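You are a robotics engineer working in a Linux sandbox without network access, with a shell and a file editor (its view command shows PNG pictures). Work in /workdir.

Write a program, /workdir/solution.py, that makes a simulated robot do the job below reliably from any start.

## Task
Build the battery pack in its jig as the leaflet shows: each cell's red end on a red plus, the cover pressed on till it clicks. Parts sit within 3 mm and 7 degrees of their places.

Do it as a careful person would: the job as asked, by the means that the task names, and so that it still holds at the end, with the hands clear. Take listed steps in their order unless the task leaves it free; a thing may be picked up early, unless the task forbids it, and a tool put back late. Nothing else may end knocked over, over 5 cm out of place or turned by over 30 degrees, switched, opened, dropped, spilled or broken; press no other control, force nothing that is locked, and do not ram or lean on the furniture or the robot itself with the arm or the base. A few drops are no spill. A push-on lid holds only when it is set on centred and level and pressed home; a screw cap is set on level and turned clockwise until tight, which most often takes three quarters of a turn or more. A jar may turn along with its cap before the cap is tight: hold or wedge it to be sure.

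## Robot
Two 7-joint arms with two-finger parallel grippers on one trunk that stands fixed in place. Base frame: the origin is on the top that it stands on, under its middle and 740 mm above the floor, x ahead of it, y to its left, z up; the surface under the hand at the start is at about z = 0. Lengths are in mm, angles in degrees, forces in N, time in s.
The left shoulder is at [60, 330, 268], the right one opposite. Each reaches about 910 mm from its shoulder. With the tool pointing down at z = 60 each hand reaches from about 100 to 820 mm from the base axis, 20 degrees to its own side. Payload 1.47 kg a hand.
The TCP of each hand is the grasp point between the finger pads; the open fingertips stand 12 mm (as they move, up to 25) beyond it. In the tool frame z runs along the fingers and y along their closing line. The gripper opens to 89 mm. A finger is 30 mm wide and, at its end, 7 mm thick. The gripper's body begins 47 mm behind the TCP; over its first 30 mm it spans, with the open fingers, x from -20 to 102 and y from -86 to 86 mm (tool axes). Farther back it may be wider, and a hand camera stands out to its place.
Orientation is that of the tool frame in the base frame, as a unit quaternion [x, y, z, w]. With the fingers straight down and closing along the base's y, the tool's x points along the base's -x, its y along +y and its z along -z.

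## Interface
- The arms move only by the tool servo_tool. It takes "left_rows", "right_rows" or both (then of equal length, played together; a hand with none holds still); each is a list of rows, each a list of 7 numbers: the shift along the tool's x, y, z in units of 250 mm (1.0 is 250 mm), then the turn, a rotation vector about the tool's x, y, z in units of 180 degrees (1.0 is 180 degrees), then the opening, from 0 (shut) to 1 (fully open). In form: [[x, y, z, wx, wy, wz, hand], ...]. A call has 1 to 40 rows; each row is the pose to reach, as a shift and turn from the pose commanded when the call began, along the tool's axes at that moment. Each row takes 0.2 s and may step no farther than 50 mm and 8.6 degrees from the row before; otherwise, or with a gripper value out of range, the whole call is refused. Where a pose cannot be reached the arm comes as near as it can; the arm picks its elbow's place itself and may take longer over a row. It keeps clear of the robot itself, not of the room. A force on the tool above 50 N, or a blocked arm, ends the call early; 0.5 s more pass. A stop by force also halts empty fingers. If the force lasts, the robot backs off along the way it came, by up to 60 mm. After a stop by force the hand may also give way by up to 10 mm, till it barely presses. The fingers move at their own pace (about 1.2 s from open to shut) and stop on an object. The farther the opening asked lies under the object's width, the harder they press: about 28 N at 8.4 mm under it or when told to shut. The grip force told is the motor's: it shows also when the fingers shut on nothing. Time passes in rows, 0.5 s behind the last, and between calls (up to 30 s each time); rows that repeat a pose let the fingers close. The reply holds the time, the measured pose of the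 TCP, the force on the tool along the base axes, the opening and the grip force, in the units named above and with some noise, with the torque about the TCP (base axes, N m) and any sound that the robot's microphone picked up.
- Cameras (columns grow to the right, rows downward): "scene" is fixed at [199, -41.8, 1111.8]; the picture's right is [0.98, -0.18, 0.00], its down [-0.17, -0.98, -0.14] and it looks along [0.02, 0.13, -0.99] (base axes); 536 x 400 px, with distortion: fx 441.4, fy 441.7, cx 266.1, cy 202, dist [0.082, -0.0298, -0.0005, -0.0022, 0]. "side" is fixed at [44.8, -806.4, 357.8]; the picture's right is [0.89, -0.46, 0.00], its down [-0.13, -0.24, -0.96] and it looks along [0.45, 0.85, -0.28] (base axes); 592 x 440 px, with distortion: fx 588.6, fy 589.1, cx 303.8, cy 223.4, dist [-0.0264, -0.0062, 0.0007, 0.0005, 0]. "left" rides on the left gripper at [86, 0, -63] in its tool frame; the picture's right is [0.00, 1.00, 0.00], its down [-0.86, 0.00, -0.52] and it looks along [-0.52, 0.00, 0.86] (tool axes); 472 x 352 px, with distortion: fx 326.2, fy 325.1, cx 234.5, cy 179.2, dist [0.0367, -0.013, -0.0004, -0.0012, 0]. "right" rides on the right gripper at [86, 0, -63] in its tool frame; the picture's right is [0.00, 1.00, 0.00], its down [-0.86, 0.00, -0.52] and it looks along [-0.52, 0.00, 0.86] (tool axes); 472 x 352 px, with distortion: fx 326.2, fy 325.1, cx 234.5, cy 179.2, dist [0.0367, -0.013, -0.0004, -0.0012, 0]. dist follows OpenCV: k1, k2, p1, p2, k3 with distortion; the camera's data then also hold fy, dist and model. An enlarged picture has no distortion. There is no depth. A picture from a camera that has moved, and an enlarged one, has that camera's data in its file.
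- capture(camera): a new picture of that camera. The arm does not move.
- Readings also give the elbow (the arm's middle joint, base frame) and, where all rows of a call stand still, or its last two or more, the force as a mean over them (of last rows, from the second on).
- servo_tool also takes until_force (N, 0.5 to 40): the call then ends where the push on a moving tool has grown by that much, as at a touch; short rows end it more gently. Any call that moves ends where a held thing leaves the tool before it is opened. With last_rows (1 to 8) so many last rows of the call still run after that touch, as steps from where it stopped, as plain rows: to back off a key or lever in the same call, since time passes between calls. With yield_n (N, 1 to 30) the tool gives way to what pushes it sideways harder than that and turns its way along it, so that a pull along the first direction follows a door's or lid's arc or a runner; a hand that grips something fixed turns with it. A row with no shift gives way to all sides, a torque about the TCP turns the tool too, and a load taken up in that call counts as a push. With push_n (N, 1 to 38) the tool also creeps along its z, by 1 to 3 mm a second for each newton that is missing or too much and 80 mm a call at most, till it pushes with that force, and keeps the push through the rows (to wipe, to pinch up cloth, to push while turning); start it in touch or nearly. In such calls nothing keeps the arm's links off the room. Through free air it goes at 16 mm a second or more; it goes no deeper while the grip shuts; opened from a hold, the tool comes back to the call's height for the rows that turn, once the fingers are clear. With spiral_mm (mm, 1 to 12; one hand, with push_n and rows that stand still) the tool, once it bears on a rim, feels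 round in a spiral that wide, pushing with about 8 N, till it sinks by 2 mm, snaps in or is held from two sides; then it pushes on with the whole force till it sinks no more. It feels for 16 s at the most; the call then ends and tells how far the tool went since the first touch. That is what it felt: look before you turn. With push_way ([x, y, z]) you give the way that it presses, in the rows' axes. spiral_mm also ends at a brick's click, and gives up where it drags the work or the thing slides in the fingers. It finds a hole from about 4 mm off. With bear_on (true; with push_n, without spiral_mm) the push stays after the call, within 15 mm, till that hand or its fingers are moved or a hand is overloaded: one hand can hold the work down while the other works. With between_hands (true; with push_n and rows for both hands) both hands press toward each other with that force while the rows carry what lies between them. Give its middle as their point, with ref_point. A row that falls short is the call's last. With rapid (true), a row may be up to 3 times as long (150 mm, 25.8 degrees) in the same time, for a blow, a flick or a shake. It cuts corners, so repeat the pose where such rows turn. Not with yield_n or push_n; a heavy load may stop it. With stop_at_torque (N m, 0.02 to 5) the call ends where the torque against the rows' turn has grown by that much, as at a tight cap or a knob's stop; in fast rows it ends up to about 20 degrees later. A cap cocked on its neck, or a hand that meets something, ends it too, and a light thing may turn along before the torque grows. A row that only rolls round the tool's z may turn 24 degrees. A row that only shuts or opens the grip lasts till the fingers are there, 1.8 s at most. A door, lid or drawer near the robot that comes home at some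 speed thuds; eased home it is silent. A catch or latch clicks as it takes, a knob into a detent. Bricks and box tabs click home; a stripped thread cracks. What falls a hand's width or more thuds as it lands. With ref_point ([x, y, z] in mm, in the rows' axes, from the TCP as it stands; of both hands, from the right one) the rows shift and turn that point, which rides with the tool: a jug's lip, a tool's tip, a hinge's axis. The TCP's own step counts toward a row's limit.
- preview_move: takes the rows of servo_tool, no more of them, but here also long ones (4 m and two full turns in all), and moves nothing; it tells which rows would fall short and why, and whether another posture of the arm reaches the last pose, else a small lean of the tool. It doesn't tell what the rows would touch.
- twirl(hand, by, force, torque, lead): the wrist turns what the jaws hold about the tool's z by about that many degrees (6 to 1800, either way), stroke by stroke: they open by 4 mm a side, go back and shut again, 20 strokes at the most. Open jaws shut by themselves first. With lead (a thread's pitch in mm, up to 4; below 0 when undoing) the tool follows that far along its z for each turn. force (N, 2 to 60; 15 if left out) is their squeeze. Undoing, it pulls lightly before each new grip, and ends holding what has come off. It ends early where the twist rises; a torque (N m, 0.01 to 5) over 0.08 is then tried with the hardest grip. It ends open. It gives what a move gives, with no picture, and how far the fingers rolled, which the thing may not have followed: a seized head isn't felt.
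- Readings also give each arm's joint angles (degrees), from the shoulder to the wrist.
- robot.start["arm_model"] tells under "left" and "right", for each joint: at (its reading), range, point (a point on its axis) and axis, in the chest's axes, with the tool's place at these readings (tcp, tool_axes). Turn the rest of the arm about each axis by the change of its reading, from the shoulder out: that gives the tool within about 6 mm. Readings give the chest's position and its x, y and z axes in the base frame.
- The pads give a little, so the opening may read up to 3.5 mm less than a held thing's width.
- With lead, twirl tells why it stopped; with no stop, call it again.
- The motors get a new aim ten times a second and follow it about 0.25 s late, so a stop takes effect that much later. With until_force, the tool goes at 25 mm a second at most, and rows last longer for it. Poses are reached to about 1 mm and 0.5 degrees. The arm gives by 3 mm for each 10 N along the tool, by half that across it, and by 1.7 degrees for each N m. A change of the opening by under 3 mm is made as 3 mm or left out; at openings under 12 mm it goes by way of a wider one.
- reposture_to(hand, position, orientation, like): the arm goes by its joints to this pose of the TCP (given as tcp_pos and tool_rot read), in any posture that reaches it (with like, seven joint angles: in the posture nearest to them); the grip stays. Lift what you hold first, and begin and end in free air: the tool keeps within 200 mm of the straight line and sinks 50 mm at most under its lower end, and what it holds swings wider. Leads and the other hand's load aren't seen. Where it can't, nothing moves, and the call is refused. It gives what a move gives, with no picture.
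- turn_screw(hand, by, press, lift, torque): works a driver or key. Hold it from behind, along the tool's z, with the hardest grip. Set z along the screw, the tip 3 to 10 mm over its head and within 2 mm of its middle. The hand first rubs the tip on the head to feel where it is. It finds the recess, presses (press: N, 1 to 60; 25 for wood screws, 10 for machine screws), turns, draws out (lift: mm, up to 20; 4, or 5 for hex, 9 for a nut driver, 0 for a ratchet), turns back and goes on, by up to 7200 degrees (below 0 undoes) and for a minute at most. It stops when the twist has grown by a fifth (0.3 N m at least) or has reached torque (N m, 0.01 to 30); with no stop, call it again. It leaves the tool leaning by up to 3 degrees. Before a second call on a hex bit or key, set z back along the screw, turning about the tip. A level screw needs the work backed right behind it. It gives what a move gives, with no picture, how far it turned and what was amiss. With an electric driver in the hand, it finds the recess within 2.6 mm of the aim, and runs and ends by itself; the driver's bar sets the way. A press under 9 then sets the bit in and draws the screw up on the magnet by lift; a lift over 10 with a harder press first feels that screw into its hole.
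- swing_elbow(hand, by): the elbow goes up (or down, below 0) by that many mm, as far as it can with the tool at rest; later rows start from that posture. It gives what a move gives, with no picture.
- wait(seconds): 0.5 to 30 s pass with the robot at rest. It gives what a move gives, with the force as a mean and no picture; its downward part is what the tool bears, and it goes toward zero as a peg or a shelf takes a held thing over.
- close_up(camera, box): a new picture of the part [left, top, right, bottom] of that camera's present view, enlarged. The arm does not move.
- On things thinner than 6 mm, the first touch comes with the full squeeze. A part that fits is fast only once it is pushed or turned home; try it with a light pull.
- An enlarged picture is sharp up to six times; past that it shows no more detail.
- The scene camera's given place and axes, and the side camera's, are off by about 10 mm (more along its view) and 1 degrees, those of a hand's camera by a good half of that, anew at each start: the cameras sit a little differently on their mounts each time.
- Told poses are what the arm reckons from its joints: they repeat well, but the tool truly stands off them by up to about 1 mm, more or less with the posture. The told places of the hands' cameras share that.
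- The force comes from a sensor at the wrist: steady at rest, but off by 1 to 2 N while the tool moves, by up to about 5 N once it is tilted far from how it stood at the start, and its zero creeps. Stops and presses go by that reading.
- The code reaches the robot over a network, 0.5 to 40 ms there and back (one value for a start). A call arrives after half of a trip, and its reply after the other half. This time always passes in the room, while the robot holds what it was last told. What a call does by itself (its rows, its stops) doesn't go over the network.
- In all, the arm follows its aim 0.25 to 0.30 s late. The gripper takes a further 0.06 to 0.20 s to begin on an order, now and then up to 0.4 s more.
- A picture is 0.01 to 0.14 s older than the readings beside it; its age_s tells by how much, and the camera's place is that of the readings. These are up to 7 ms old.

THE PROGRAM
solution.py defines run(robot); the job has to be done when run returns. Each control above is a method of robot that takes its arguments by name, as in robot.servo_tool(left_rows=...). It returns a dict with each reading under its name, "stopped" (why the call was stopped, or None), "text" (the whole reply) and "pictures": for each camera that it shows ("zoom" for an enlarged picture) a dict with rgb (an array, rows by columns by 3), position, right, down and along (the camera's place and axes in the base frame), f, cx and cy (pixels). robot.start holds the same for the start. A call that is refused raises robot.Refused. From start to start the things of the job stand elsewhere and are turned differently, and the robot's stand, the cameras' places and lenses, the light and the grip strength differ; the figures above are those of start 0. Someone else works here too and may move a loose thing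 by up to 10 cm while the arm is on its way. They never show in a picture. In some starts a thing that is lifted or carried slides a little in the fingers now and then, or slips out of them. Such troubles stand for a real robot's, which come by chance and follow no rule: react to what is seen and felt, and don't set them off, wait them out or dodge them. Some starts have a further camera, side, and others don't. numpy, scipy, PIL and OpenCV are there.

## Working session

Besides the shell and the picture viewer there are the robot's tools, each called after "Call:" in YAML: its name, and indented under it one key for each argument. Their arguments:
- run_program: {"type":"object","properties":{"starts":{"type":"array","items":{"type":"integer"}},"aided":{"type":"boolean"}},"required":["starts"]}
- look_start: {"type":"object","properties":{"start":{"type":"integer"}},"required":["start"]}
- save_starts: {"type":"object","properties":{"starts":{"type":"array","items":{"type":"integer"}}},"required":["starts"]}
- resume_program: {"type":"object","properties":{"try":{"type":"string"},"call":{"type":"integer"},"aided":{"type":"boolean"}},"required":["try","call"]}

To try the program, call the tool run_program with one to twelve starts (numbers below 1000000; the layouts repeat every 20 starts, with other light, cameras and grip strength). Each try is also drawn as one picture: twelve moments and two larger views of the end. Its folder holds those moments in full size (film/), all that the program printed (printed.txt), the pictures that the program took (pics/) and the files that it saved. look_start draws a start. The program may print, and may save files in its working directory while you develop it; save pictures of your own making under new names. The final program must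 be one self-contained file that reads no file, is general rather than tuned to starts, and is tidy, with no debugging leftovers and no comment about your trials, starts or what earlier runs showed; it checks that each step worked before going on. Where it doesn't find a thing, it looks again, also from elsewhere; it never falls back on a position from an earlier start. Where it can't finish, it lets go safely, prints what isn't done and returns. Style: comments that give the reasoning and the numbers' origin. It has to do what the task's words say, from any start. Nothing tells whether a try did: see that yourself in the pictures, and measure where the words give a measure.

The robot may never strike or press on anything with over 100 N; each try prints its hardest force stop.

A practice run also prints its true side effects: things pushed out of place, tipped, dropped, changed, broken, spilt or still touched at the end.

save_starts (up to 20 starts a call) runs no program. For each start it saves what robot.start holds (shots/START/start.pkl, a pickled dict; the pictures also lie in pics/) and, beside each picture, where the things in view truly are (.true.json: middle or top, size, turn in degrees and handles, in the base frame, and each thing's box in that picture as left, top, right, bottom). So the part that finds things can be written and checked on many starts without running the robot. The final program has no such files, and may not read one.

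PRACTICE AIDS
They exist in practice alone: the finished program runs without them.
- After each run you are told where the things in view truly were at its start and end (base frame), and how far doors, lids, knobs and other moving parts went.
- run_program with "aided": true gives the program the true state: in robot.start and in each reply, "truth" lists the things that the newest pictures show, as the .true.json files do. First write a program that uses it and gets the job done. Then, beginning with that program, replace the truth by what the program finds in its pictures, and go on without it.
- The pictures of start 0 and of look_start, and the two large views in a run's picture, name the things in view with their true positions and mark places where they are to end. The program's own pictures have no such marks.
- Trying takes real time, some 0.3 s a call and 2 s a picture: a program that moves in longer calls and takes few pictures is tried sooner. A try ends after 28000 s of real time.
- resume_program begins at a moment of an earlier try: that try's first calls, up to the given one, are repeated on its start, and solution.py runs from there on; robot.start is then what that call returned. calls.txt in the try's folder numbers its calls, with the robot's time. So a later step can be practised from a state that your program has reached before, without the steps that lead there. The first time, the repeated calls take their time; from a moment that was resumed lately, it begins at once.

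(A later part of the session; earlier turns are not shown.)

View /workdir/pics/m0.png

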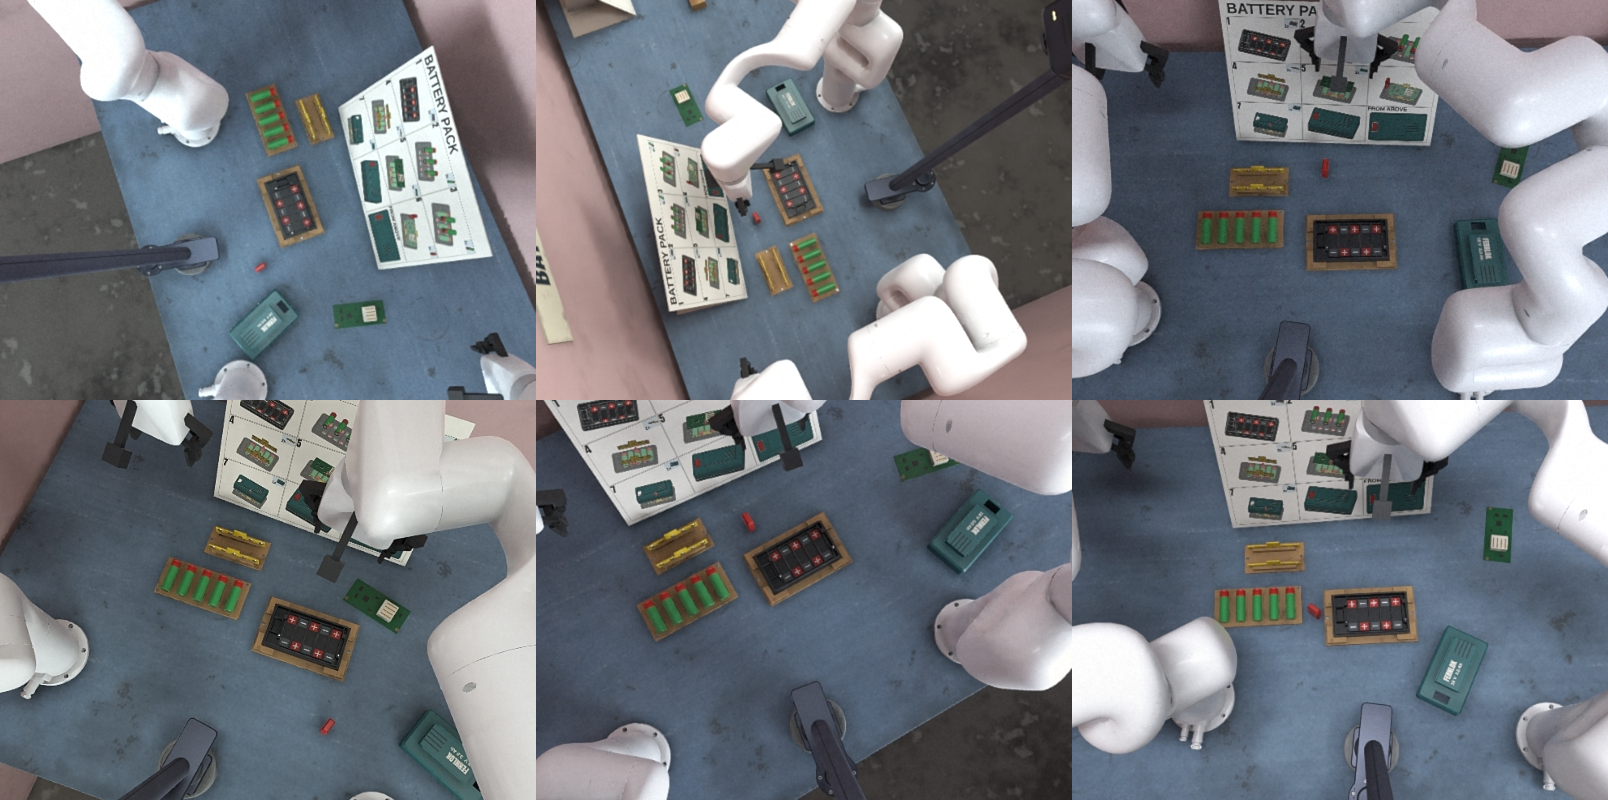

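View /workdir/pics/m1.png

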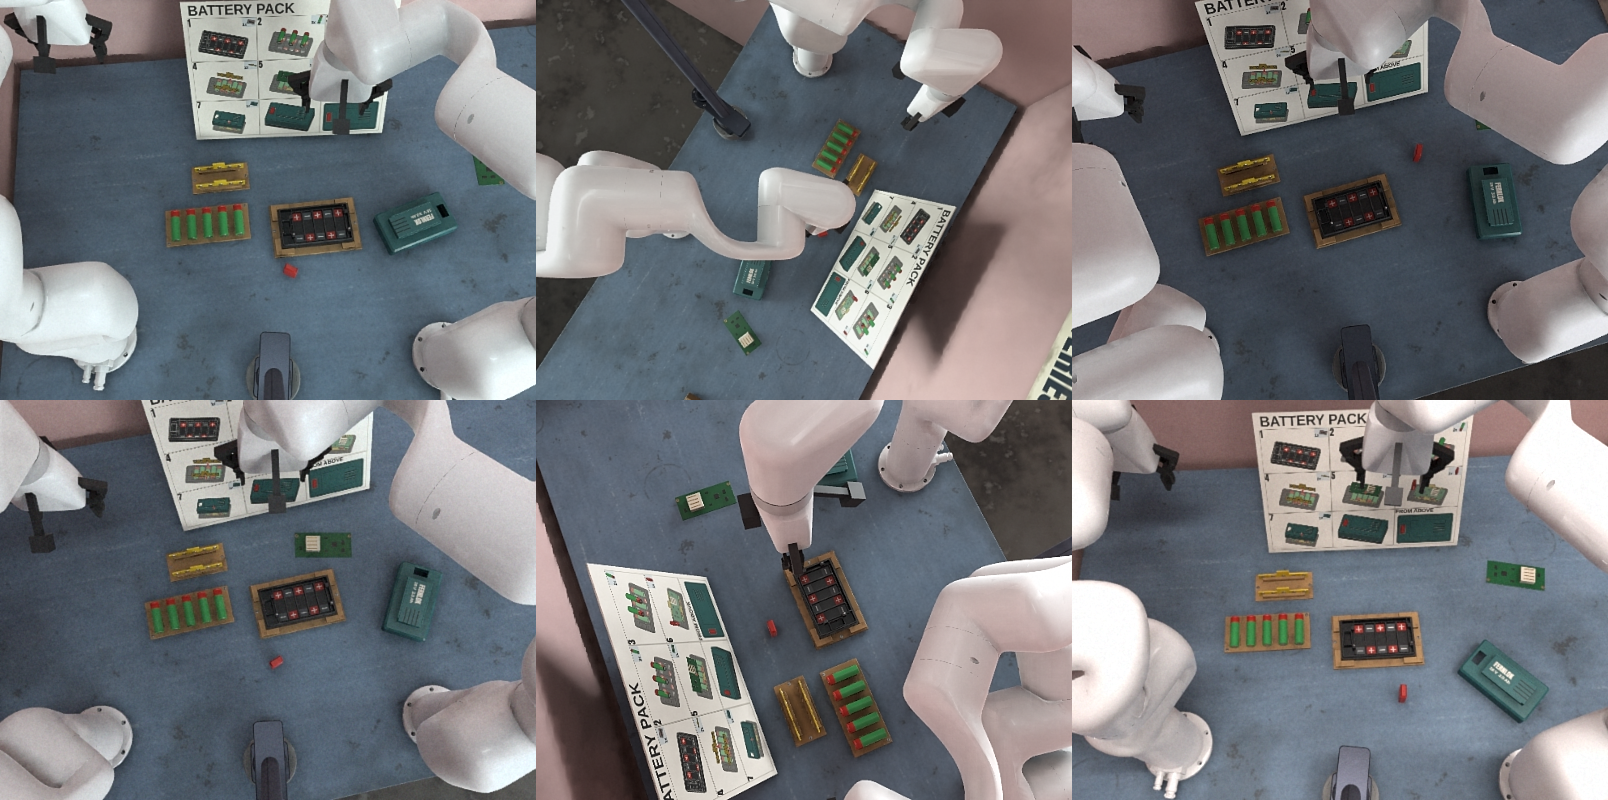

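View /workdir/pics/m2.png

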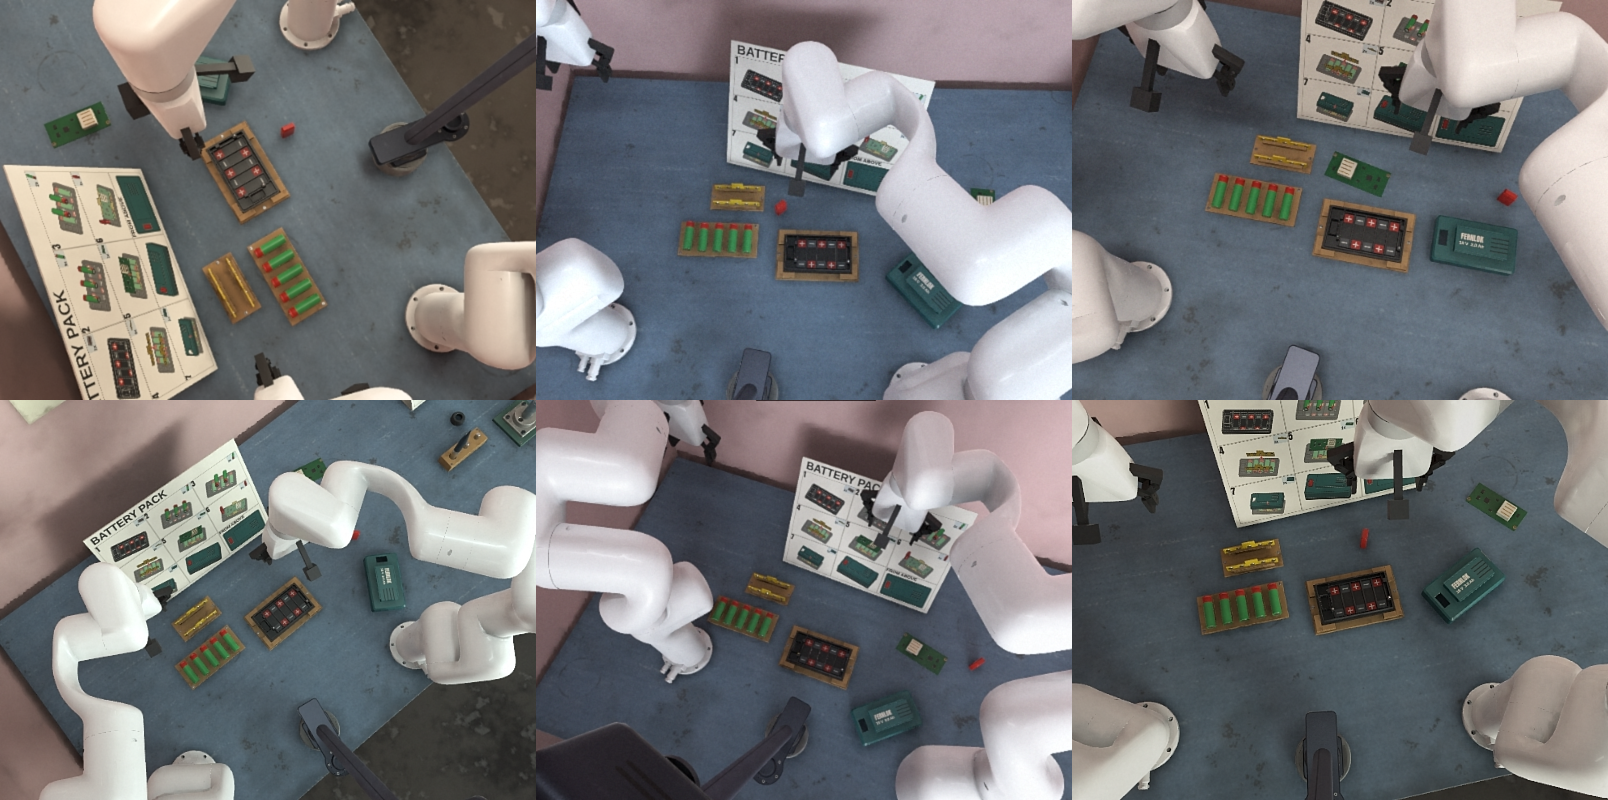

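```bash
cd /workdir; python3 -c "
import json,glob
for s in range(20):
    seen={}
    for f in glob.glob(f'shots/{s}/pics/*.true.json'):
        for t in json.load(open(f))['things']:
            seen[(t['name'],tuple(t['centre']))]=t
    print('--',s)
    cells=sorted([t for k,t in seen.items() if k[0]=='battery cell'],key=lambda t:t['centre'])
    print('  cells',len(cells),cells[0]['centre'],cells[-1]['centre'],[t['yaw'] for t in cells],cells[0]['size'])
    for k,t in sorted(seen.items()):
        if k[0]!='battery cell': print('  ',t['name'],t['centre'],t['size'],t['yaw'],t['tilt'])
"
```

```text
-- 0
  cells 5 [242.0, 366.0, 15.0] [263.0, 236.0, 15.0] [-81.0, -81.0, -81.0, -81.0, -81.0] [18.0, 18.0, 65.0]
   battery cover [142.0, -195.0, 21.0] [152.0, 87.0, 42.0] -148.0 0
   battery leaflet [530.0, 93.0, 133.0] [420.0, 193.0, 265.0] -88.0 0
   circuit board [372.0, -216.0, 7.0] [123.0, 56.0, 13.0] -4.0 0
   contact strip [342.0, 280.0, 20.0] [106.0, 3.0, 32.0] -81.0 0
   contact strip [382.0, 286.0, 20.0] [106.0, 3.0, 32.0] -81.0 0
   release button [158.0, -62.0, 23.0] [12.0, 26.0, 46.0] 113.0 0
   short breaker point [399.0, -558.0, 84.0] [18.0, 18.0, 160.0] -81.0 0
-- 1
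  cells 5 [242.0, 216.0, 15.0] [264.0, 86.0, 15.0] [-81.0, -81.0, -81.0, -81.0, -81.0] [18.0, 18.0, 65.0]
   battery cover [206.0, -315.0, 21.0] [152.0, 87.0, 42.0] 105.0 0
   battery leaflet [542.0, -24.0, 133.0] [420.0, 193.0, 265.0] -91.0 0
   battery lower shell [258.0, -76.0, 22.0] [152.0, 87.0, 31.0] -81.0 0
   circuit board [498.0, -396.0, 7.0] [123.0, 56.0, 13.0] -78.0 0
   contact strip [342.0, 130.0, 20.0] [106.0, 3.0, 32.0] -81.0 0
   contact strip [382.0, 136.0, 20.0] [106.0, 3.0, 32.0] -81.0 0
   release button [375.0, -18.0, 23.0] [12.0, 26.0, 46.0] -162.0 0
-- 2
  cells 5 [242.0, 216.0, 15.0] [263.0, 86.0, 15.0] [-81.0, -81.0, -81.0, -81.0, -81.0] [18.0, 18.0, 65.0]
   battery cover [260.0, -338.0, 21.0] [152.0, 87.0, 42.0] -169.0 0
   battery leaflet [568.0, 0.0, 133.0] [420.0, 193.0, 265.0] -84.0 0
   battery lower shell [258.0, -76.0, 22.0] [152.0, 87.0, 31.0] -81.0 0
   circuit board [485.0, -396.0, 7.0] [123.0, 56.0, 13.0] 168.0 0
   contact strip [342.0, 130.0, 20.0] [106.0, 3.0, 32.0] -81.0 0
   contact strip [382.0, 136.0, 20.0] [106.0, 3.0, 32.0] -81.0 0
   release button [404.0, -3.0, 23.0] [12.0, 26.0, 46.0] -89.0 0
-- 3
  cells 5 [292.0, 216.0, 15.0] [313.0, 86.0, 15.0] [-81.0, -81.0, -81.0, -81.0, -81.0] [18.0, 18.0, 65.0]
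   battery cover [232.0, -395.0, 21.0] [152.0, 87.0, 42.0] 76.0 0
   battery leaflet [608.0, 34.0, 133.0] [420.0, 193.0, 265.0] -84.0 0
   battery lower shell [308.0, -76.0, 22.0] [152.0, 87.0, 31.0] -81.0 0
   circuit board [433.0, -169.0, 7.0] [123.0, 56.0, 13.0] -97.0 0
   contact strip [392.0, 130.0, 20.0] [106.0, 3.0, 32.0] -81.0 0
   contact strip [432.0, 136.0, 20.0] [106.0, 3.0, 32.0] -81.0 0
   release button [175.0, -184.0, 23.0] [12.0, 26.0, 46.0] 78.0 0
-- 4
  cells 5 [292.0, 216.0, 15.0] [313.0, 86.0, 15.0] [-81.0, -81.0, -81.0, -81.0, -81.0] [18.0, 18.0, 65.0]
   battery cover [239.0, -409.0, 21.0] [152.0, 87.0, 42.0] 117.0 0
   battery leaflet [598.0, 9.0, 133.0] [420.0, 193.0, 265.0] -85.0 0
   battery lower shell [308.0, -76.0, 22.0] [152.0, 87.0, 31.0] -81.0 0
   circuit board [409.0, -392.0, 7.0] [123.0, 56.0, 13.0] -93.0 0
   contact strip [392.0, 130.0, 20.0] [106.0, 3.0, 32.0] -81.0 0
   contact strip [432.0, 136.0, 20.0] [106.0, 3.0, 32.0] -81.0 0
   release button [406.0, -11.0, 23.0] [12.0, 26.0, 46.0] -78.0 0
-- 5
  cells 5 [243.0, 316.0, 15.0] [263.0, 186.0, 15.0] [-81.0, -81.0, -81.0, -81.0, -81.0] [18.0, 18.0, 65.0]
   battery cover [164.0, -143.0, 21.0] [152.0, 87.0, 42.0] -20.0 0
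   battery leaflet [552.0, 141.0, 133.0] [420.0, 193.0, 265.0] -79.0 0
   battery lower shell [258.0, 24.0, 22.0] [152.0, 87.0, 31.0] -81.0 0
   circuit board [463.0, -228.0, 7.0] [123.0, 56.0, 13.0] 178.0 0
   contact strip [342.0, 230.0, 20.0] [106.0, 3.0, 32.0] -81.0 0
   contact strip [382.0, 236.0, 20.0] [106.0, 3.0, 32.0] -81.0 0
   release button [250.0, 135.0, 23.0] [12.0, 26.0, 46.0] -31.0 0
-- 6
  cells 5 [292.0, 216.0, 15.0] [313.0, 86.0, 15.0] [-81.0, -81.0, -81.0, -81.0, -81.0] [18.0, 18.0, 65.0]
   battery cover [324.0, -285.0, 21.0] [152.0, 87.0, 42.0] 114.0 0
   battery leaflet [618.0, -7.0, 133.0] [420.0, 193.0, 265.0] -85.0 0
   battery lower shell [308.0, -76.0, 22.0] [152.0, 87.0, 31.0] -81.0 0
   circuit board [486.0, -454.0, 7.0] [123.0, 56.0, 13.0] 5.0 0
   contact strip [392.0, 130.0, 20.0] [106.0, 3.0, 32.0] -81.0 0
   contact strip [432.0, 136.0, 20.0] [106.0, 3.0, 32.0] -81.0 0
   release button [206.0, -27.0, 23.0] [12.0, 26.0, 46.0] -23.0 0
-- 7
  cells 5 [292.0, 216.0, 15.0] [313.0, 86.0, 15.0] [-81.0, -81.0, -81.0, -81.0, -81.0] [18.0, 18.0, 65.0]
   battery cover [348.0, -306.0, 21.0] [152.0, 87.0, 42.0] 114.0 0
   battery leaflet [610.0, -64.0, 133.0] [420.0, 193.0, 265.0] -80.0 0
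   battery lower shell [308.0, -76.0, 22.0] [152.0, 87.0, 31.0] -81.0 0
   circuit board [435.0, -467.0, 7.0] [123.0, 56.0, 13.0] -14.0 0
   contact strip [392.0, 130.0, 20.0] [106.0, 3.0, 32.0] -81.0 0
   contact strip [432.0, 136.0, 20.0] [106.0, 3.0, 32.0] -81.0 0
   release button [437.0, -88.0, 23.0] [12.0, 26.0, 46.0] -33.0 0
-- 8
  cells 5 [292.0, 266.0, 15.0] [313.0, 136.0, 15.0] [-81.0, -81.0, -81.0, -81.0, -81.0] [18.0, 18.0, 65.0]
   battery cover [290.0, -320.0, 21.0] [152.0, 87.0, 42.0] 178.0 0
   battery leaflet [622.0, -7.0, 133.0] [420.0, 193.0, 265.0] -83.0 0
   battery lower shell [308.0, -26.0, 22.0] [152.0, 87.0, 31.0] -81.0 0
   circuit board [477.0, -381.0, 7.0] [123.0, 56.0, 13.0] -92.0 0
   contact strip [392.0, 180.0, 20.0] [106.0, 3.0, 32.0] -81.0 0
   contact strip [432.0, 186.0, 20.0] [106.0, 3.0, 32.0] -81.0 0
   release button [411.0, -180.0, 23.0] [12.0, 26.0, 46.0] -107.0 0
-- 9
  cells 5 [292.0, 216.0, 15.0] [313.0, 86.0, 15.0] [-81.0, -81.0, -81.0, -81.0, -81.0] [18.0, 18.0, 65.0]
   battery cover [296.0, -314.0, 21.0] [152.0, 87.0, 42.0] 159.0 0
   battery leaflet [616.0, -31.0, 133.0] [420.0, 193.0, 265.0] -80.0 0
   battery lower shell [308.0, -76.0, 22.0] [152.0, 87.0, 31.0] -81.0 0
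   circuit board [435.0, -143.0, 7.0] [123.0, 56.0, 13.0] 86.0 0
   contact strip [392.0, 130.0, 20.0] [106.0, 3.0, 32.0] -81.0 0
   contact strip [432.0, 136.0, 20.0] [106.0, 3.0, 32.0] -81.0 0
   release button [184.0, -24.0, 23.0] [12.0, 26.0, 46.0] 29.0 0
-- 10
  cells 5 [292.0, 216.0, 15.0] [313.0, 86.0, 15.0] [-81.0, -81.0, -81.0, -81.0, -81.0] [18.0, 18.0, 65.0]
   battery cover [252.0, -357.0, 21.0] [152.0, 87.0, 42.0] 178.0 0
   battery leaflet [605.0, 43.0, 133.0] [420.0, 193.0, 265.0] -82.0 0
   battery lower shell [308.0, -76.0, 22.0] [152.0, 87.0, 31.0] -81.0 0
   circuit board [507.0, -351.0, 7.0] [123.0, 56.0, 13.0] 7.0 0
   contact strip [392.0, 130.0, 20.0] [106.0, 3.0, 32.0] -81.0 0
   contact strip [432.0, 136.0, 20.0] [106.0, 3.0, 32.0] -81.0 0
   release button [429.0, -37.0, 23.0] [12.0, 26.0, 46.0] -173.0 0
-- 11
  cells 5 [292.0, 266.0, 15.0] [312.0, 135.0, 15.0] [-81.0, -81.0, -81.0, -81.0, -82.0] [18.0, 18.0, 65.0]
   battery cover [246.0, -277.0, 21.0] [152.0, 87.0, 42.0] -127.0 0
   battery leaflet [616.0, 34.0, 133.0] [420.0, 193.0, 265.0] -82.0 0
   battery lower shell [308.0, -26.0, 22.0] [152.0, 87.0, 31.0] -81.0 0
   circuit board [490.0, -315.0, 7.0] [123.0, 56.0, 13.0] -94.0 0
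   contact strip [392.0, 180.0, 20.0] [106.0, 3.0, 32.0] -81.0 0
   contact strip [432.0, 186.0, 20.0] [106.0, 3.0, 32.0] -81.0 0
   release button [197.0, -83.0, 23.0] [12.0, 26.0, 46.0] 93.0 0
-- 12
  cells 5 [292.0, 216.0, 15.0] [313.0, 86.0, 15.0] [-81.0, -81.0, -81.0, -81.0, -81.0] [18.0, 18.0, 65.0]
   battery cover [333.0, -298.0, 21.0] [152.0, 87.0, 42.0] 148.0 0
   battery leaflet [590.0, 56.0, 133.0] [420.0, 193.0, 265.0] -89.0 0
   battery lower shell [308.0, -76.0, 22.0] [152.0, 87.0, 31.0] -81.0 0
   circuit board [587.0, -290.0, 7.0] [123.0, 56.0, 13.0] -177.0 0
   contact strip [392.0, 130.0, 20.0] [106.0, 3.0, 32.0] -81.0 0
   contact strip [432.0, 136.0, 20.0] [106.0, 3.0, 32.0] -81.0 0
   release button [194.0, -119.0, 23.0] [12.0, 26.0, 46.0] -85.0 0
-- 13
  cells 5 [295.0, 216.0, 15.0] [313.0, 86.0, 15.0] [-82.0, -81.0, -81.0, -81.0, -81.0] [18.0, 18.0, 65.0]
   battery cover [274.0, -316.0, 21.0] [152.0, 87.0, 42.0] -128.0 0
   battery leaflet [581.0, -35.0, 133.0] [420.0, 193.0, 265.0] -93.0 0
   battery lower shell [308.0, -76.0, 22.0] [152.0, 87.0, 31.0] -81.0 0
   circuit board [483.0, -437.0, 7.0] [123.0, 56.0, 13.0] 5.0 0
   contact strip [392.0, 130.0, 20.0] [106.0, 3.0, 32.0] -81.0 0
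   contact strip [432.0, 136.0, 20.0] [106.0, 3.0, 32.0] -81.0 0
   release button [399.0, 27.0, 23.0] [12.0, 26.0, 46.0] 53.0 0
-- 14
  cells 5 [292.0, 266.0, 15.0] [313.0, 136.0, 15.0] [-81.0, -81.0, -81.0, -81.0, -81.0] [18.0, 18.0, 65.0]
   battery cover [356.0, -227.0, 21.0] [152.0, 87.0, 42.0] -81.0 0
   battery leaflet [623.0, -8.0, 133.0] [420.0, 193.0, 265.0] -81.0 0
   battery lower shell [308.0, -26.0, 22.0] [152.0, 87.0, 31.0] -81.0 0
   circuit board [423.0, 27.0, 7.0] [123.0, 56.0, 13.0] 87.0 0
   contact strip [392.0, 180.0, 20.0] [106.0, 3.0, 32.0] -81.0 0
   contact strip [432.0, 186.0, 20.0] [106.0, 3.0, 32.0] -81.0 0
   release button [466.0, -261.0, 23.0] [12.0, 26.0, 46.0] 166.0 0
-- 15
  cells 5 [292.0, 216.0, 15.0] [313.0, 86.0, 15.0] [-81.0, -81.0, -81.0, -81.0, -81.0] [18.0, 18.0, 65.0]
   battery cover [241.0, -354.0, 21.0] [152.0, 87.0, 42.0] 157.0 0
   battery leaflet [606.0, 45.0, 133.0] [420.0, 193.0, 265.0] -83.0 0
   battery lower shell [308.0, -76.0, 22.0] [152.0, 87.0, 31.0] -81.0 0
   circuit board [621.0, -338.0, 7.0] [123.0, 56.0, 13.0] 87.0 0
   contact strip [392.0, 130.0, 20.0] [106.0, 3.0, 32.0] -81.0 0
   contact strip [432.0, 136.0, 20.0] [106.0, 3.0, 32.0] -81.0 0
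   release button [395.0, -353.0, 23.0] [12.0, 26.0, 46.0] 146.0 0
-- 16
  cells 5 [192.0, 316.0, 15.0] [213.0, 186.0, 15.0] [-81.0, -81.0, -81.0, -81.0, -81.0] [18.0, 18.0, 65.0]
   battery cover [150.0, -189.0, 21.0] [152.0, 87.0, 42.0] -42.0 0
   battery leaflet [523.0, 46.0, 133.0] [420.0, 193.0, 265.0] -84.0 0
   battery lower shell [208.0, 24.0, 22.0] [152.0, 87.0, 31.0] -81.0 0
   circuit board [344.0, -204.0, 7.0] [123.0, 56.0, 13.0] 84.0 0
   contact strip [292.0, 230.0, 20.0] [106.0, 3.0, 32.0] -81.0 0
   contact strip [332.0, 236.0, 20.0] [106.0, 3.0, 32.0] -81.0 0
   release button [378.0, -332.0, 23.0] [12.0, 26.0, 46.0] -117.0 0
-- 17
  cells 5 [292.0, 216.0, 15.0] [313.0, 86.0, 15.0] [-81.0, -81.0, -81.0, -81.0, -81.0] [18.0, 18.0, 65.0]
   battery cover [324.0, -301.0, 21.0] [152.0, 87.0, 42.0] -55.0 0
   battery leaflet [617.0, -24.0, 133.0] [420.0, 193.0, 265.0] -79.0 0
   battery lower shell [308.0, -76.0, 22.0] [152.0, 87.0, 31.0] -81.0 0
   circuit board [505.0, -399.0, 7.0] [123.0, 56.0, 13.0] -130.0 0
   contact strip [392.0, 130.0, 20.0] [106.0, 3.0, 32.0] -81.0 0
   contact strip [432.0, 136.0, 20.0] [106.0, 3.0, 32.0] -81.0 0
   release button [435.0, -105.0, 23.0] [12.0, 26.0, 46.0] -104.0 0
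-- 18
  cells 5 [292.0, 216.0, 15.0] [313.0, 86.0, 15.0] [-81.0, -81.0, -81.0, -81.0, -81.0] [18.0, 18.0, 65.0]
   battery cover [267.0, -373.0, 21.0] [152.0, 87.0, 42.0] 57.0 0
   battery leaflet [609.0, -95.0, 133.0] [420.0, 193.0, 265.0] -89.0 0
   battery lower shell [308.0, -76.0, 22.0] [152.0, 87.0, 31.0] -81.0 0
   circuit board [452.0, -97.0, 7.0] [123.0, 56.0, 13.0] -88.0 0
   contact strip [392.0, 130.0, 20.0] [106.0, 3.0, 32.0] -81.0 0
   contact strip [432.0, 136.0, 20.0] [106.0, 3.0, 32.0] -81.0 0
   release button [334.0, -213.0, 23.0] [12.0, 26.0, 46.0] 144.0 0
-- 19
  cells 5 [243.0, 366.0, 15.0] [263.0, 236.0, 15.0] [-81.0, -81.0, -81.0, -81.0, -81.0] [18.0, 18.0, 65.0]
   battery cover [139.0, -157.0, 21.0] [152.0, 87.0, 42.0] 17.0 0
   battery leaflet [576.0, 95.0, 133.0] [420.0, 193.0, 265.0] -78.0 0
   battery lower shell [258.0, 74.0, 22.0] [152.0, 87.0, 31.0] -81.0 0
   circuit board [373.0, -290.0, 7.0] [123.0, 56.0, 13.0] 55.0 0
   contact strip [342.0, 280.0, 20.0] [106.0, 3.0, 32.0] -81.0 0
   contact strip [382.0, 286.0, 20.0] [106.0, 3.0, 32.0] -81.0 0
   release button [370.0, -38.0, 23.0] [12.0, 26.0, 46.0] -156.0 0
```

```bash
mkdir -p /workdir/dev; cd /workdir; cat > dev/lib0.py <<'EOF'
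import math, pickle
import numpy as np, cv2
from scipy.spatial.transform import Rotation as Rot

def down(yaw=0.0, pitch=0.0):
    """tool pointing down; yaw 0: camera looks toward +x. pitch>0 tips the fingers toward the look direction"""
    R0 = np.array([[-1,0,0],[0,1,0],[0,0,-1.]])
    return Rot.from_euler('z',yaw,degrees=True).as_matrix() @ Rot.from_euler('y',-pitch,degrees=True).as_matrix() @ R0

class Arm:
    def __init__(s, robot, side):
        s.robot, s.side = robot, side
        s.read(robot.start)
        s.cp, s.cR = s.p.copy(), s.R.copy()
        s.open = min(1.0, s.w/89)
    def read(s, r):
        s.r = r
        s.p = np.array(r[s.side+'_tcp_pos'], float)
        s.R = Rot.from_quat(r[s.side+'_tool_rot']).as_matrix()
        s.w = r[s.side+'_gripper_width']
        s.f = np.array(r[s.side+'_force'], float)
        s.q = r[s.side+'_joint angles']
    def rows(s, p, R, w, step=45, turn=8):
        dp = s.cR.T @ (np.array(p, float)-s.cp)
        rv = Rot.from_matrix(s.cR.T @ R).as_rotvec(degrees=True)
        n = max(1, math.ceil(np.linalg.norm(dp)/step), math.ceil(np.linalg.norm(rv)/turn))
        return [list(dp*k/n/250)+list(rv*k/n/180)+[w] for k in range(1, n+1)]
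    def go(s, p=None, R=None, w=None, step=45, turn=8, hold=0, **kw):
        p = s.cp if p is None else np.array(p, float); R = s.cR if R is None else R
        if w is not None: s.open = w/89
        rows = s.rows(p, R, s.open, step, turn)
        rows += [rows[-1]]*hold
        r = s.robot.servo_tool(**{s.side+'_rows': [[float(v) for v in x] for x in rows]}, **kw)
        s.read(r)
        if r['stopped'] or kw:
            s.cp, s.cR = s.p.copy(), s.R.copy()
        else:
            s.cp, s.cR = p.copy(), R.copy()
        print(s.side, 'to', np.round(p,1), 'at', s.p, 'f', s.f, 'w', s.w, 'q', s.q, r['stopped'])
        return r
    def cam_to(s, c, R, **kw):
        return s.go(np.array(c, float) - R @ np.array([86, 0, -63.]), R, **kw)

SAVED = {}
def keep(name, pic):
    SAVED[name] = pic
    cv2.imwrite(name+'.png', pic['rgb'][..., ::-1])
    pickle.dump(SAVED, open('saved.pkl', 'wb'))
EOF
cat > dev/e1.py <<'EOF'
def run(robot):
    L, Rr = Arm(robot,'left'), Arm(robot,'right')
    r = L.go((300,300,330), down(0,0))
    print(r['text']); print(r.keys(), r['pictures'].keys())
    L.cam_to((180,93,380), down(0,24))
    r = robot.capture(camera='left'); keep('leaf', r['pictures']['left']); print(r['text'])
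    for i in range(3):
        for j in range(3):
            r = robot.close_up(camera='left', box=[50+j*120, 50+i*85, 50+j*120+140, 50+i*85+105])
            keep(f'leaf{i}{j}', r['pictures']['zoom'])
    print(r['text']); print({k:(v if k!='rgb' else v.shape) for k,v in r['pictures']['zoom'].items()})
    L.cam_to((140,74,220), down(0,0))
    r = robot.capture(camera='left'); keep('jig', r['pictures']['left'])
    r = robot.close_up(camera='left', box=[86,66,386,290]); keep('jigz', r['pictures']['zoom'])
    L.cam_to((180,290,220), down(0,0))
    r = robot.capture(camera='left'); keep('rack', r['pictures']['left'])
EOF
cat dev/lib0.py dev/e1.py > solution.py
```

```text
(no output)
```

Call:
run_program:
  starts: [0]
  aided: true

```text
start 0: the program ran to its end; ended at 8 s after 17 calls; force stops 0; side effects: none; picture: runs/002_start0/film.png
truly, at the start (base frame, mm): battery cell middle [242.0, 366.0, 15.0], turned -81.0 degrees; battery cell middle [248.0, 334.0, 15.0], turned -81.0 degrees; battery cell middle [253.0, 301.0, 15.0], turned -81.0 degrees; battery cell middle [258.0, 268.0, 15.0], turned -81.0 degrees; battery cell middle [263.0, 236.0, 15.0], turned -81.0 degrees; contact strip middle [342.0, 280.0, 20.0], turned -81.0 degrees; contact strip middle [382.0, 286.0, 20.0], turned -81.0 degrees; circuit board middle [372.0, -216.0, 7.0], turned -4.0 degrees; release button middle [158.0, -62.0, 23.0], turned 113.0 degrees; battery cover middle [142.0, -195.0, 21.0], turned -148.0 degrees; short breaker point middle [399.0, -558.0, 84.0], turned -81.0 degrees; battery leaflet middle [530.0, 93.0, 133.0], turned -88.0 degrees
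truly, at the end (base frame, mm): battery cell middle [242.0, 366.0, 15.0], turned -81.0 degrees; battery cell middle [248.0, 334.0, 15.0], turned -81.0 degrees; battery cell middle [253.0, 301.0, 15.0], turned -81.0 degrees; battery cell middle [258.0, 268.0, 15.0], turned -81.0 degrees; battery cell middle [263.0, 236.0, 15.0], turned -81.0 degrees; contact strip middle [342.0, 280.0, 20.0], turned -81.0 degrees; contact strip middle [382.0, 286.0, 20.0], turned -81.0 degrees; circuit board middle [372.0, -216.0, 7.0], turned -4.0 degrees; release button middle [158.0, -62.0, 23.0], turned 113.0 degrees; battery cover middle [142.0, -195.0, 21.0], turned -148.0 degrees; short breaker point middle [399.0, -558.0, 84.0], turned -81.0 degrees; battery leaflet middle [530.0, 93.0, 133.0], turned -88.0 degrees; battery lower shell middle [258.0, 74.0, 22.0], turned -81.0 degrees
left to [300. 300. 330.] at [299.9 299.9 329.7] f [ 0.   0.  -0.2] w 88.8 q [-33.5, -53.5, 23.5, 137.1, 18.8, 93.8, 162.3] None
time: 1.9
left_tcp_pos: [299.9, 299.9, 329.7]
left_tool_rot: [-0.001, 1.0, -0.001, -0.001]
left_force: [0.0, 0.0, -0.2]
left_moment: [0.0, 0.0, -0.01]
left_gripper_width: 88.8
left_gripper_force: 0.0
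left_joint angles: [-33.5, -53.5, 23.5, 137.1, 18.8, 93.8, 162.3]
left_elbow: [-101.1, 198.3, 480.9]
right_tcp_pos: [550.1, -330.9, 216.1]
right_tool_rot: [0.001, 1.0, 0.001, 0.001]
right_force: [0.0, -0.1, 0.1]
right_moment: [0.01, -0.01, -0.01]
right_gripper_width: 88.8
right_gripper_force: 0.1
right_joint angles: [104.6, -38.0, -89.0, 111.2, -39.8, 73.9, -151.1]
right_elbow: [156.1, -490.9, 499.1]
left joints allow a turn about the tool's z of: [360.0, -90.0]
chest position: [-0.0, 0.0, 267.8]
chest axes: [[1.0, 0.0, 0.0], [0.0, 1.0, 0.0], [0.0, 0.0, 1.0]]
dict_keys(['stopped', 'text', 'time', 'left_tcp_pos', 'left_tool_rot', 'left_force', 'left_moment', 'left_gripper_width', 'left_gripper_force', 'left_joint angles', 'left_elbow', 'right_tcp_pos', 'right_tool_rot', 'right_force', 'right_moment', 'right_gripper_width', 'right_gripper_force', 'right_joint angles', 'right_elbow', "left joints allow a turn about the tool's z of", 'chest position', 'chest axes', 'truth', 'pictures']) dict_keys([])
left to [284.2  93.  357.4] at [284.   92.9 356.1] f [-0.7 -0.2 -0.1] w 88.8 q [-100.5, -112.5, 2.0, 126.1, 72.3, 153.2, 147.7] None
taken
3.35 times; it has an f, cx and cy of its own
{'position': array([179. ,  93.1, 378.8]), 'right': array([7.0e-04, 1.0e+00, 1.8e-03]), 'down': array([ 0.5717, -0.0019,  0.8205]), 'along': array([ 8.205e-01,  4.000e-04, -5.717e-01]), 'f': 1092.3, 'cx': -180.8, 'cy': -136.0, 'age_s': 0.054, 'rgb': (351, 472, 3)}
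left to [226.  74. 157.] at [273.   89.2 318.1] f [-0.7 -0.1  0.1] w 88.8 q [-119.0, -115.8, -11.4, 126.8, 70.9, 172.0, 136.8] None
left to [266. 290. 157.] at [310.3 305.6 331.5] f [-0.6  0.  -0.4] w 88.8 q [-122.9, -105.2, 13.4, 139.3, 56.6, 146.0, 100.2] None
```

```bash
cd /workdir; ls runs/002_start0 runs/002_start0/*/; cat runs/002_start0/calls.txt; python3 -c "
from PIL import Image
W=Image.new('RGB',(472*3,351*3))
for i in range(3):
  for j in range(3):
    W.paste(Image.open(f'runs/002_start0/leaf{i}{j}.png'),(472*j,351*i))
W.save('pics/leaf.png')"
```

```text
runs/002_start0:
calls.txt
film
film.png
jig.png
jigz.png
leaf.png
leaf00.png
leaf01.png
leaf02.png
leaf10.png
leaf11.png
leaf12.png
leaf20.png
leaf21.png
leaf22.png
pics
printed.txt
rack.png
saved.pkl
solution.py

runs/002_start0/film/:
00_0s.png
01_0s.png
02_0s.png
03_5s.png
04_5s.png
05_5s.png
06_5s.png
07_5s.png
08_5s.png
09_8s.png
10_8s.png
11_8s.png

runs/002_start0/pics/:
000_left.json
000_left.png
000_right.json
000_right.png
000_scene.json
000_scene.png
000_side.json
000_side.png
003_left.json
003_left.png
004_zoom.json
004_zoom.png
005_zoom.json
005_zoom.png
006_zoom.json
006_zoom.png
007_zoom.json
007_zoom.png
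008_zoom.json
008_zoom.png
009_zoom.json
009_zoom.png
010_zoom.json
010_zoom.png
011_zoom.json
011_zoom.png
013_zoom.json
013_zoom.png
015_left.json
015_left.png
016_zoom.json
016_zoom.png
018_left.json
018_left.png
1 1.9 s servo_tool
2 4.8 s servo_tool
3 4.8 s capture
4 4.8 s close_up
5 4.9 s close_up
6 4.9 s close_up
7 4.9 s close_up
8 5.0 s close_up
9 5.0 s close_up
10 5.0 s close_up
11 5.0 s close_up
12 5.0 s close_up
13 6.1 s servo_tool
14 6.1 s capture
15 6.2 s close_up
16 7.7 s servo_tool
17 7.7 s capture
```

View /workdir/pics/leaf.png

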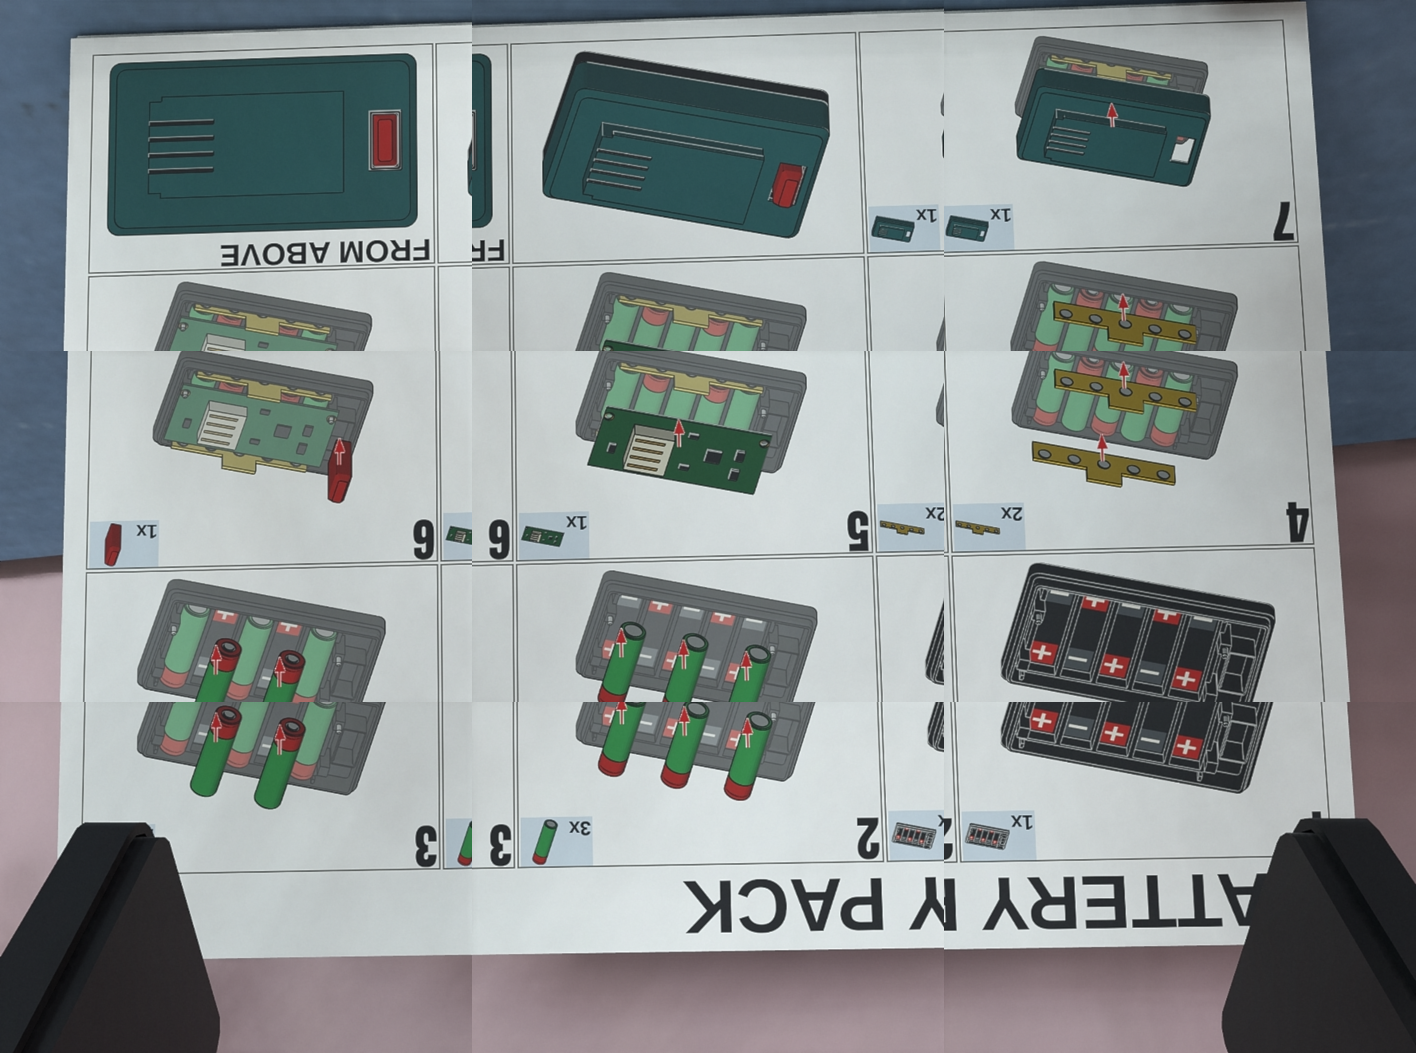

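View /workdir/runs/002_start0/film.png

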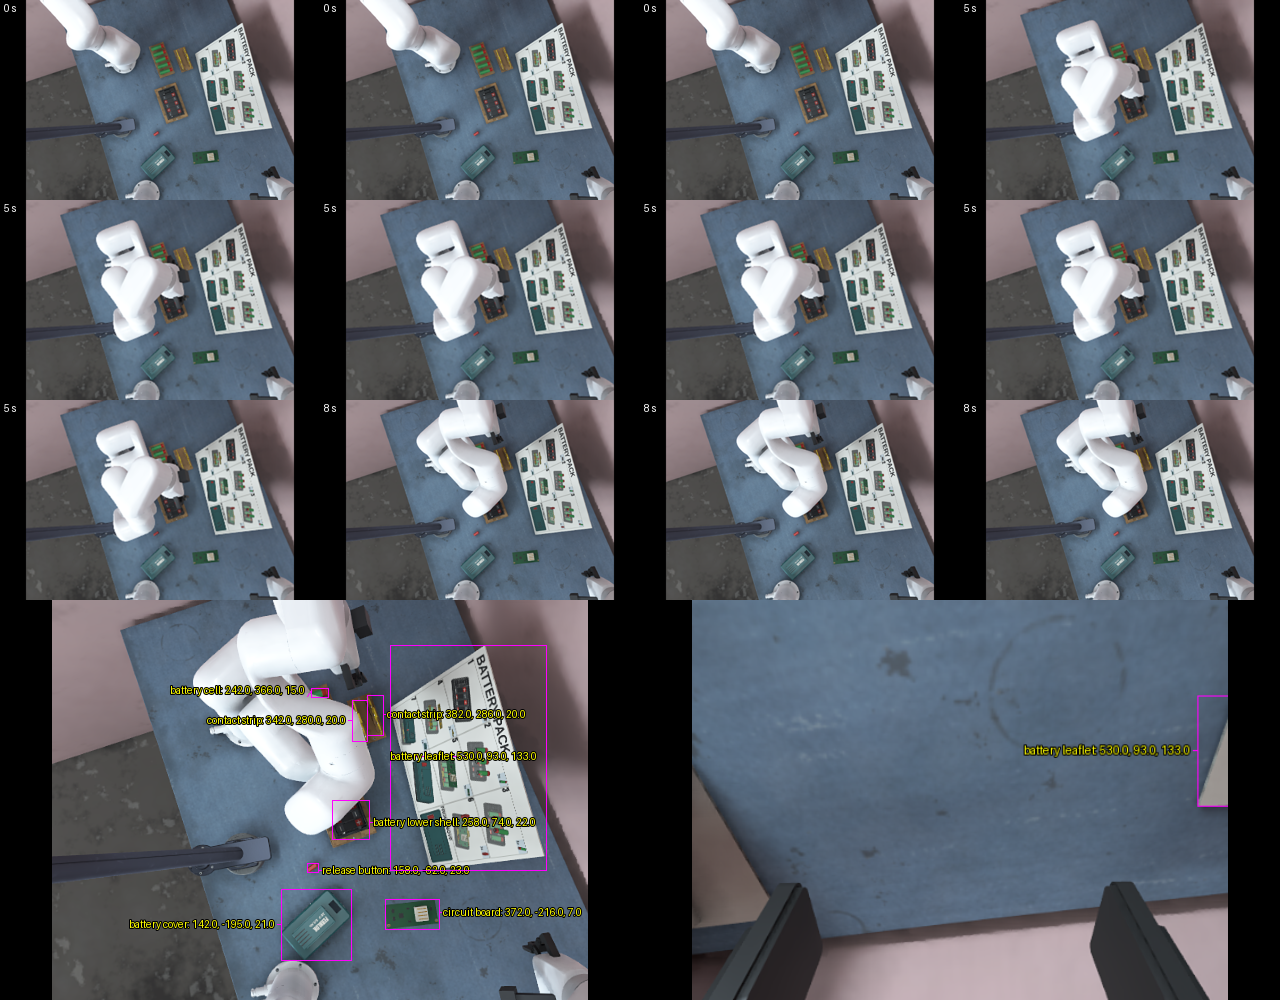

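```bash
cd /workdir; cat > dev/e2.py <<'EOF'
def proj(pic, P):
    d = np.array(P, float)-pic['position']
    z = d@pic['along']
    return pic['cx']+pic['f']*(d@pic['right'])/z, pic['cy']+pic['f']*(d@pic['down'])/z
def zoom_at(robot, cam, u, v, hw, name):
    hh = hw*352/472
    r = robot.close_up(camera=cam, box=[int(u-hw), int(v-hh), int(u+hw), int(v+hh)])
    keep(name, r['pictures']['zoom'])
def run(robot):
    L, Rr = Arm(robot,'left'), Arm(robot,'right')
    r = L.go((300,300,330), down(0,0))
    L.cam_to((180,93,380), down(0,24))
    r = robot.capture(camera='left'); keep('leaf', r['pictures']['left']); print(r['text'])
    for i,v in enumerate((95,172,255)):
        for j,u in enumerate((128,235,342)):
            zoom_at(robot,'left',u,v-(4 if i else 0),46,f'leaf{i}{j}')
    Rr.go((400,-330,300), down(0,0))
EOF
cat dev/lib0.py dev/e2.py > solution.py
```

```text
(no output)
```

Call:
run_program:
  starts: [0]

```text
start 0: the program ran to its end; ended at 6 s after 13 calls; force stops 0; side effects: none; picture: runs/003_start0/film.png
truly, at the start (base frame, mm): battery cell middle [242.0, 366.0, 15.0], turned -81.0 degrees; battery cell middle [248.0, 334.0, 15.0], turned -81.0 degrees; battery cell middle [253.0, 301.0, 15.0], turned -81.0 degrees; battery cell middle [258.0, 268.0, 15.0], turned -81.0 degrees; battery cell middle [263.0, 236.0, 15.0], turned -81.0 degrees; contact strip middle [342.0, 280.0, 20.0], turned -81.0 degrees; contact strip middle [382.0, 286.0, 20.0], turned -81.0 degrees; circuit board middle [372.0, -216.0, 7.0], turned -4.0 degrees; release button middle [158.0, -62.0, 23.0], turned 113.0 degrees; battery cover middle [142.0, -195.0, 21.0], turned -148.0 degrees; short breaker point middle [399.0, -558.0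, 84.0], turned -81.0 degrees; battery leaflet middle [530.0, 93.0, 133.0], turned -88.0 degrees
truly, at the end (base frame, mm): battery cell middle [242.0, 366.0, 15.0], turned -81.0 degrees; battery cell middle [248.0, 334.0, 15.0], turned -81.0 degrees; battery cell middle [253.0, 301.0, 15.0], turned -81.0 degrees; battery cell middle [258.0, 268.0, 15.0], turned -81.0 degrees; battery cell middle [263.0, 236.0, 15.0], turned -81.0 degrees; contact strip middle [342.0, 280.0, 20.0], turned -81.0 degrees; contact strip middle [382.0, 286.0, 20.0], turned -81.0 degrees; circuit board middle [372.0, -216.0, 7.0], turned -4.0 degrees; release button middle [158.0, -62.0, 23.0], turned 113.0 degrees; battery cover middle [142.0, -195.0, 21.0], turned -148.0 degrees; short breaker point middle [399.0, -558.0, 84.0], turned -81.0 degrees; battery lower shell middle [258.0, 74.0, 22.0], turned -81.0 degrees; battery leaflet middle [530.0, 93.0, 133.0], turned -88.0 degrees; rubber nose cap middle [494.0, -648.0, 9.0], turned -81.0 degrees
left to [300. 300. 330.] at [299.7 299.4 329.8] f [-0.3 -0.1  0. ] w 88.8 q [-33.5, -53.7, 23.7, 137.2, 18.8, 93.8, 162.5] None
left to [284.2  93.  357.4] at [284.2  92.9 356.6] f [-0.8  0.  -0.2] w 88.8 q [-100.4, -112.5, 2.0, 126.0, 72.2, 153.0, 147.7] None
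taken
right to [ 400. -330.  300.] at [ 400.2 -330.3  299.5] f [-0.1  0.   0. ] w 88.8 q [70.3, -49.9, -48.2, 128.6, -34.9, 89.3, -145.2] None
```

```bash
cd /workdir; python3 -c "
from PIL import Image
import glob
d=sorted(glob.glob('runs/*'))[-1]
W=Image.new('RGB',(472*3,351*3))
for i in range(3):
  for j in range(3):
    W.paste(Image.open(f'{d}/leaf{i}{j}.png'),(472*j,351*i))
W.rotate(180).resize((1770,1316),Image.LANCZOS).save('pics/leaf.png')"
```

```text
(no output)
```

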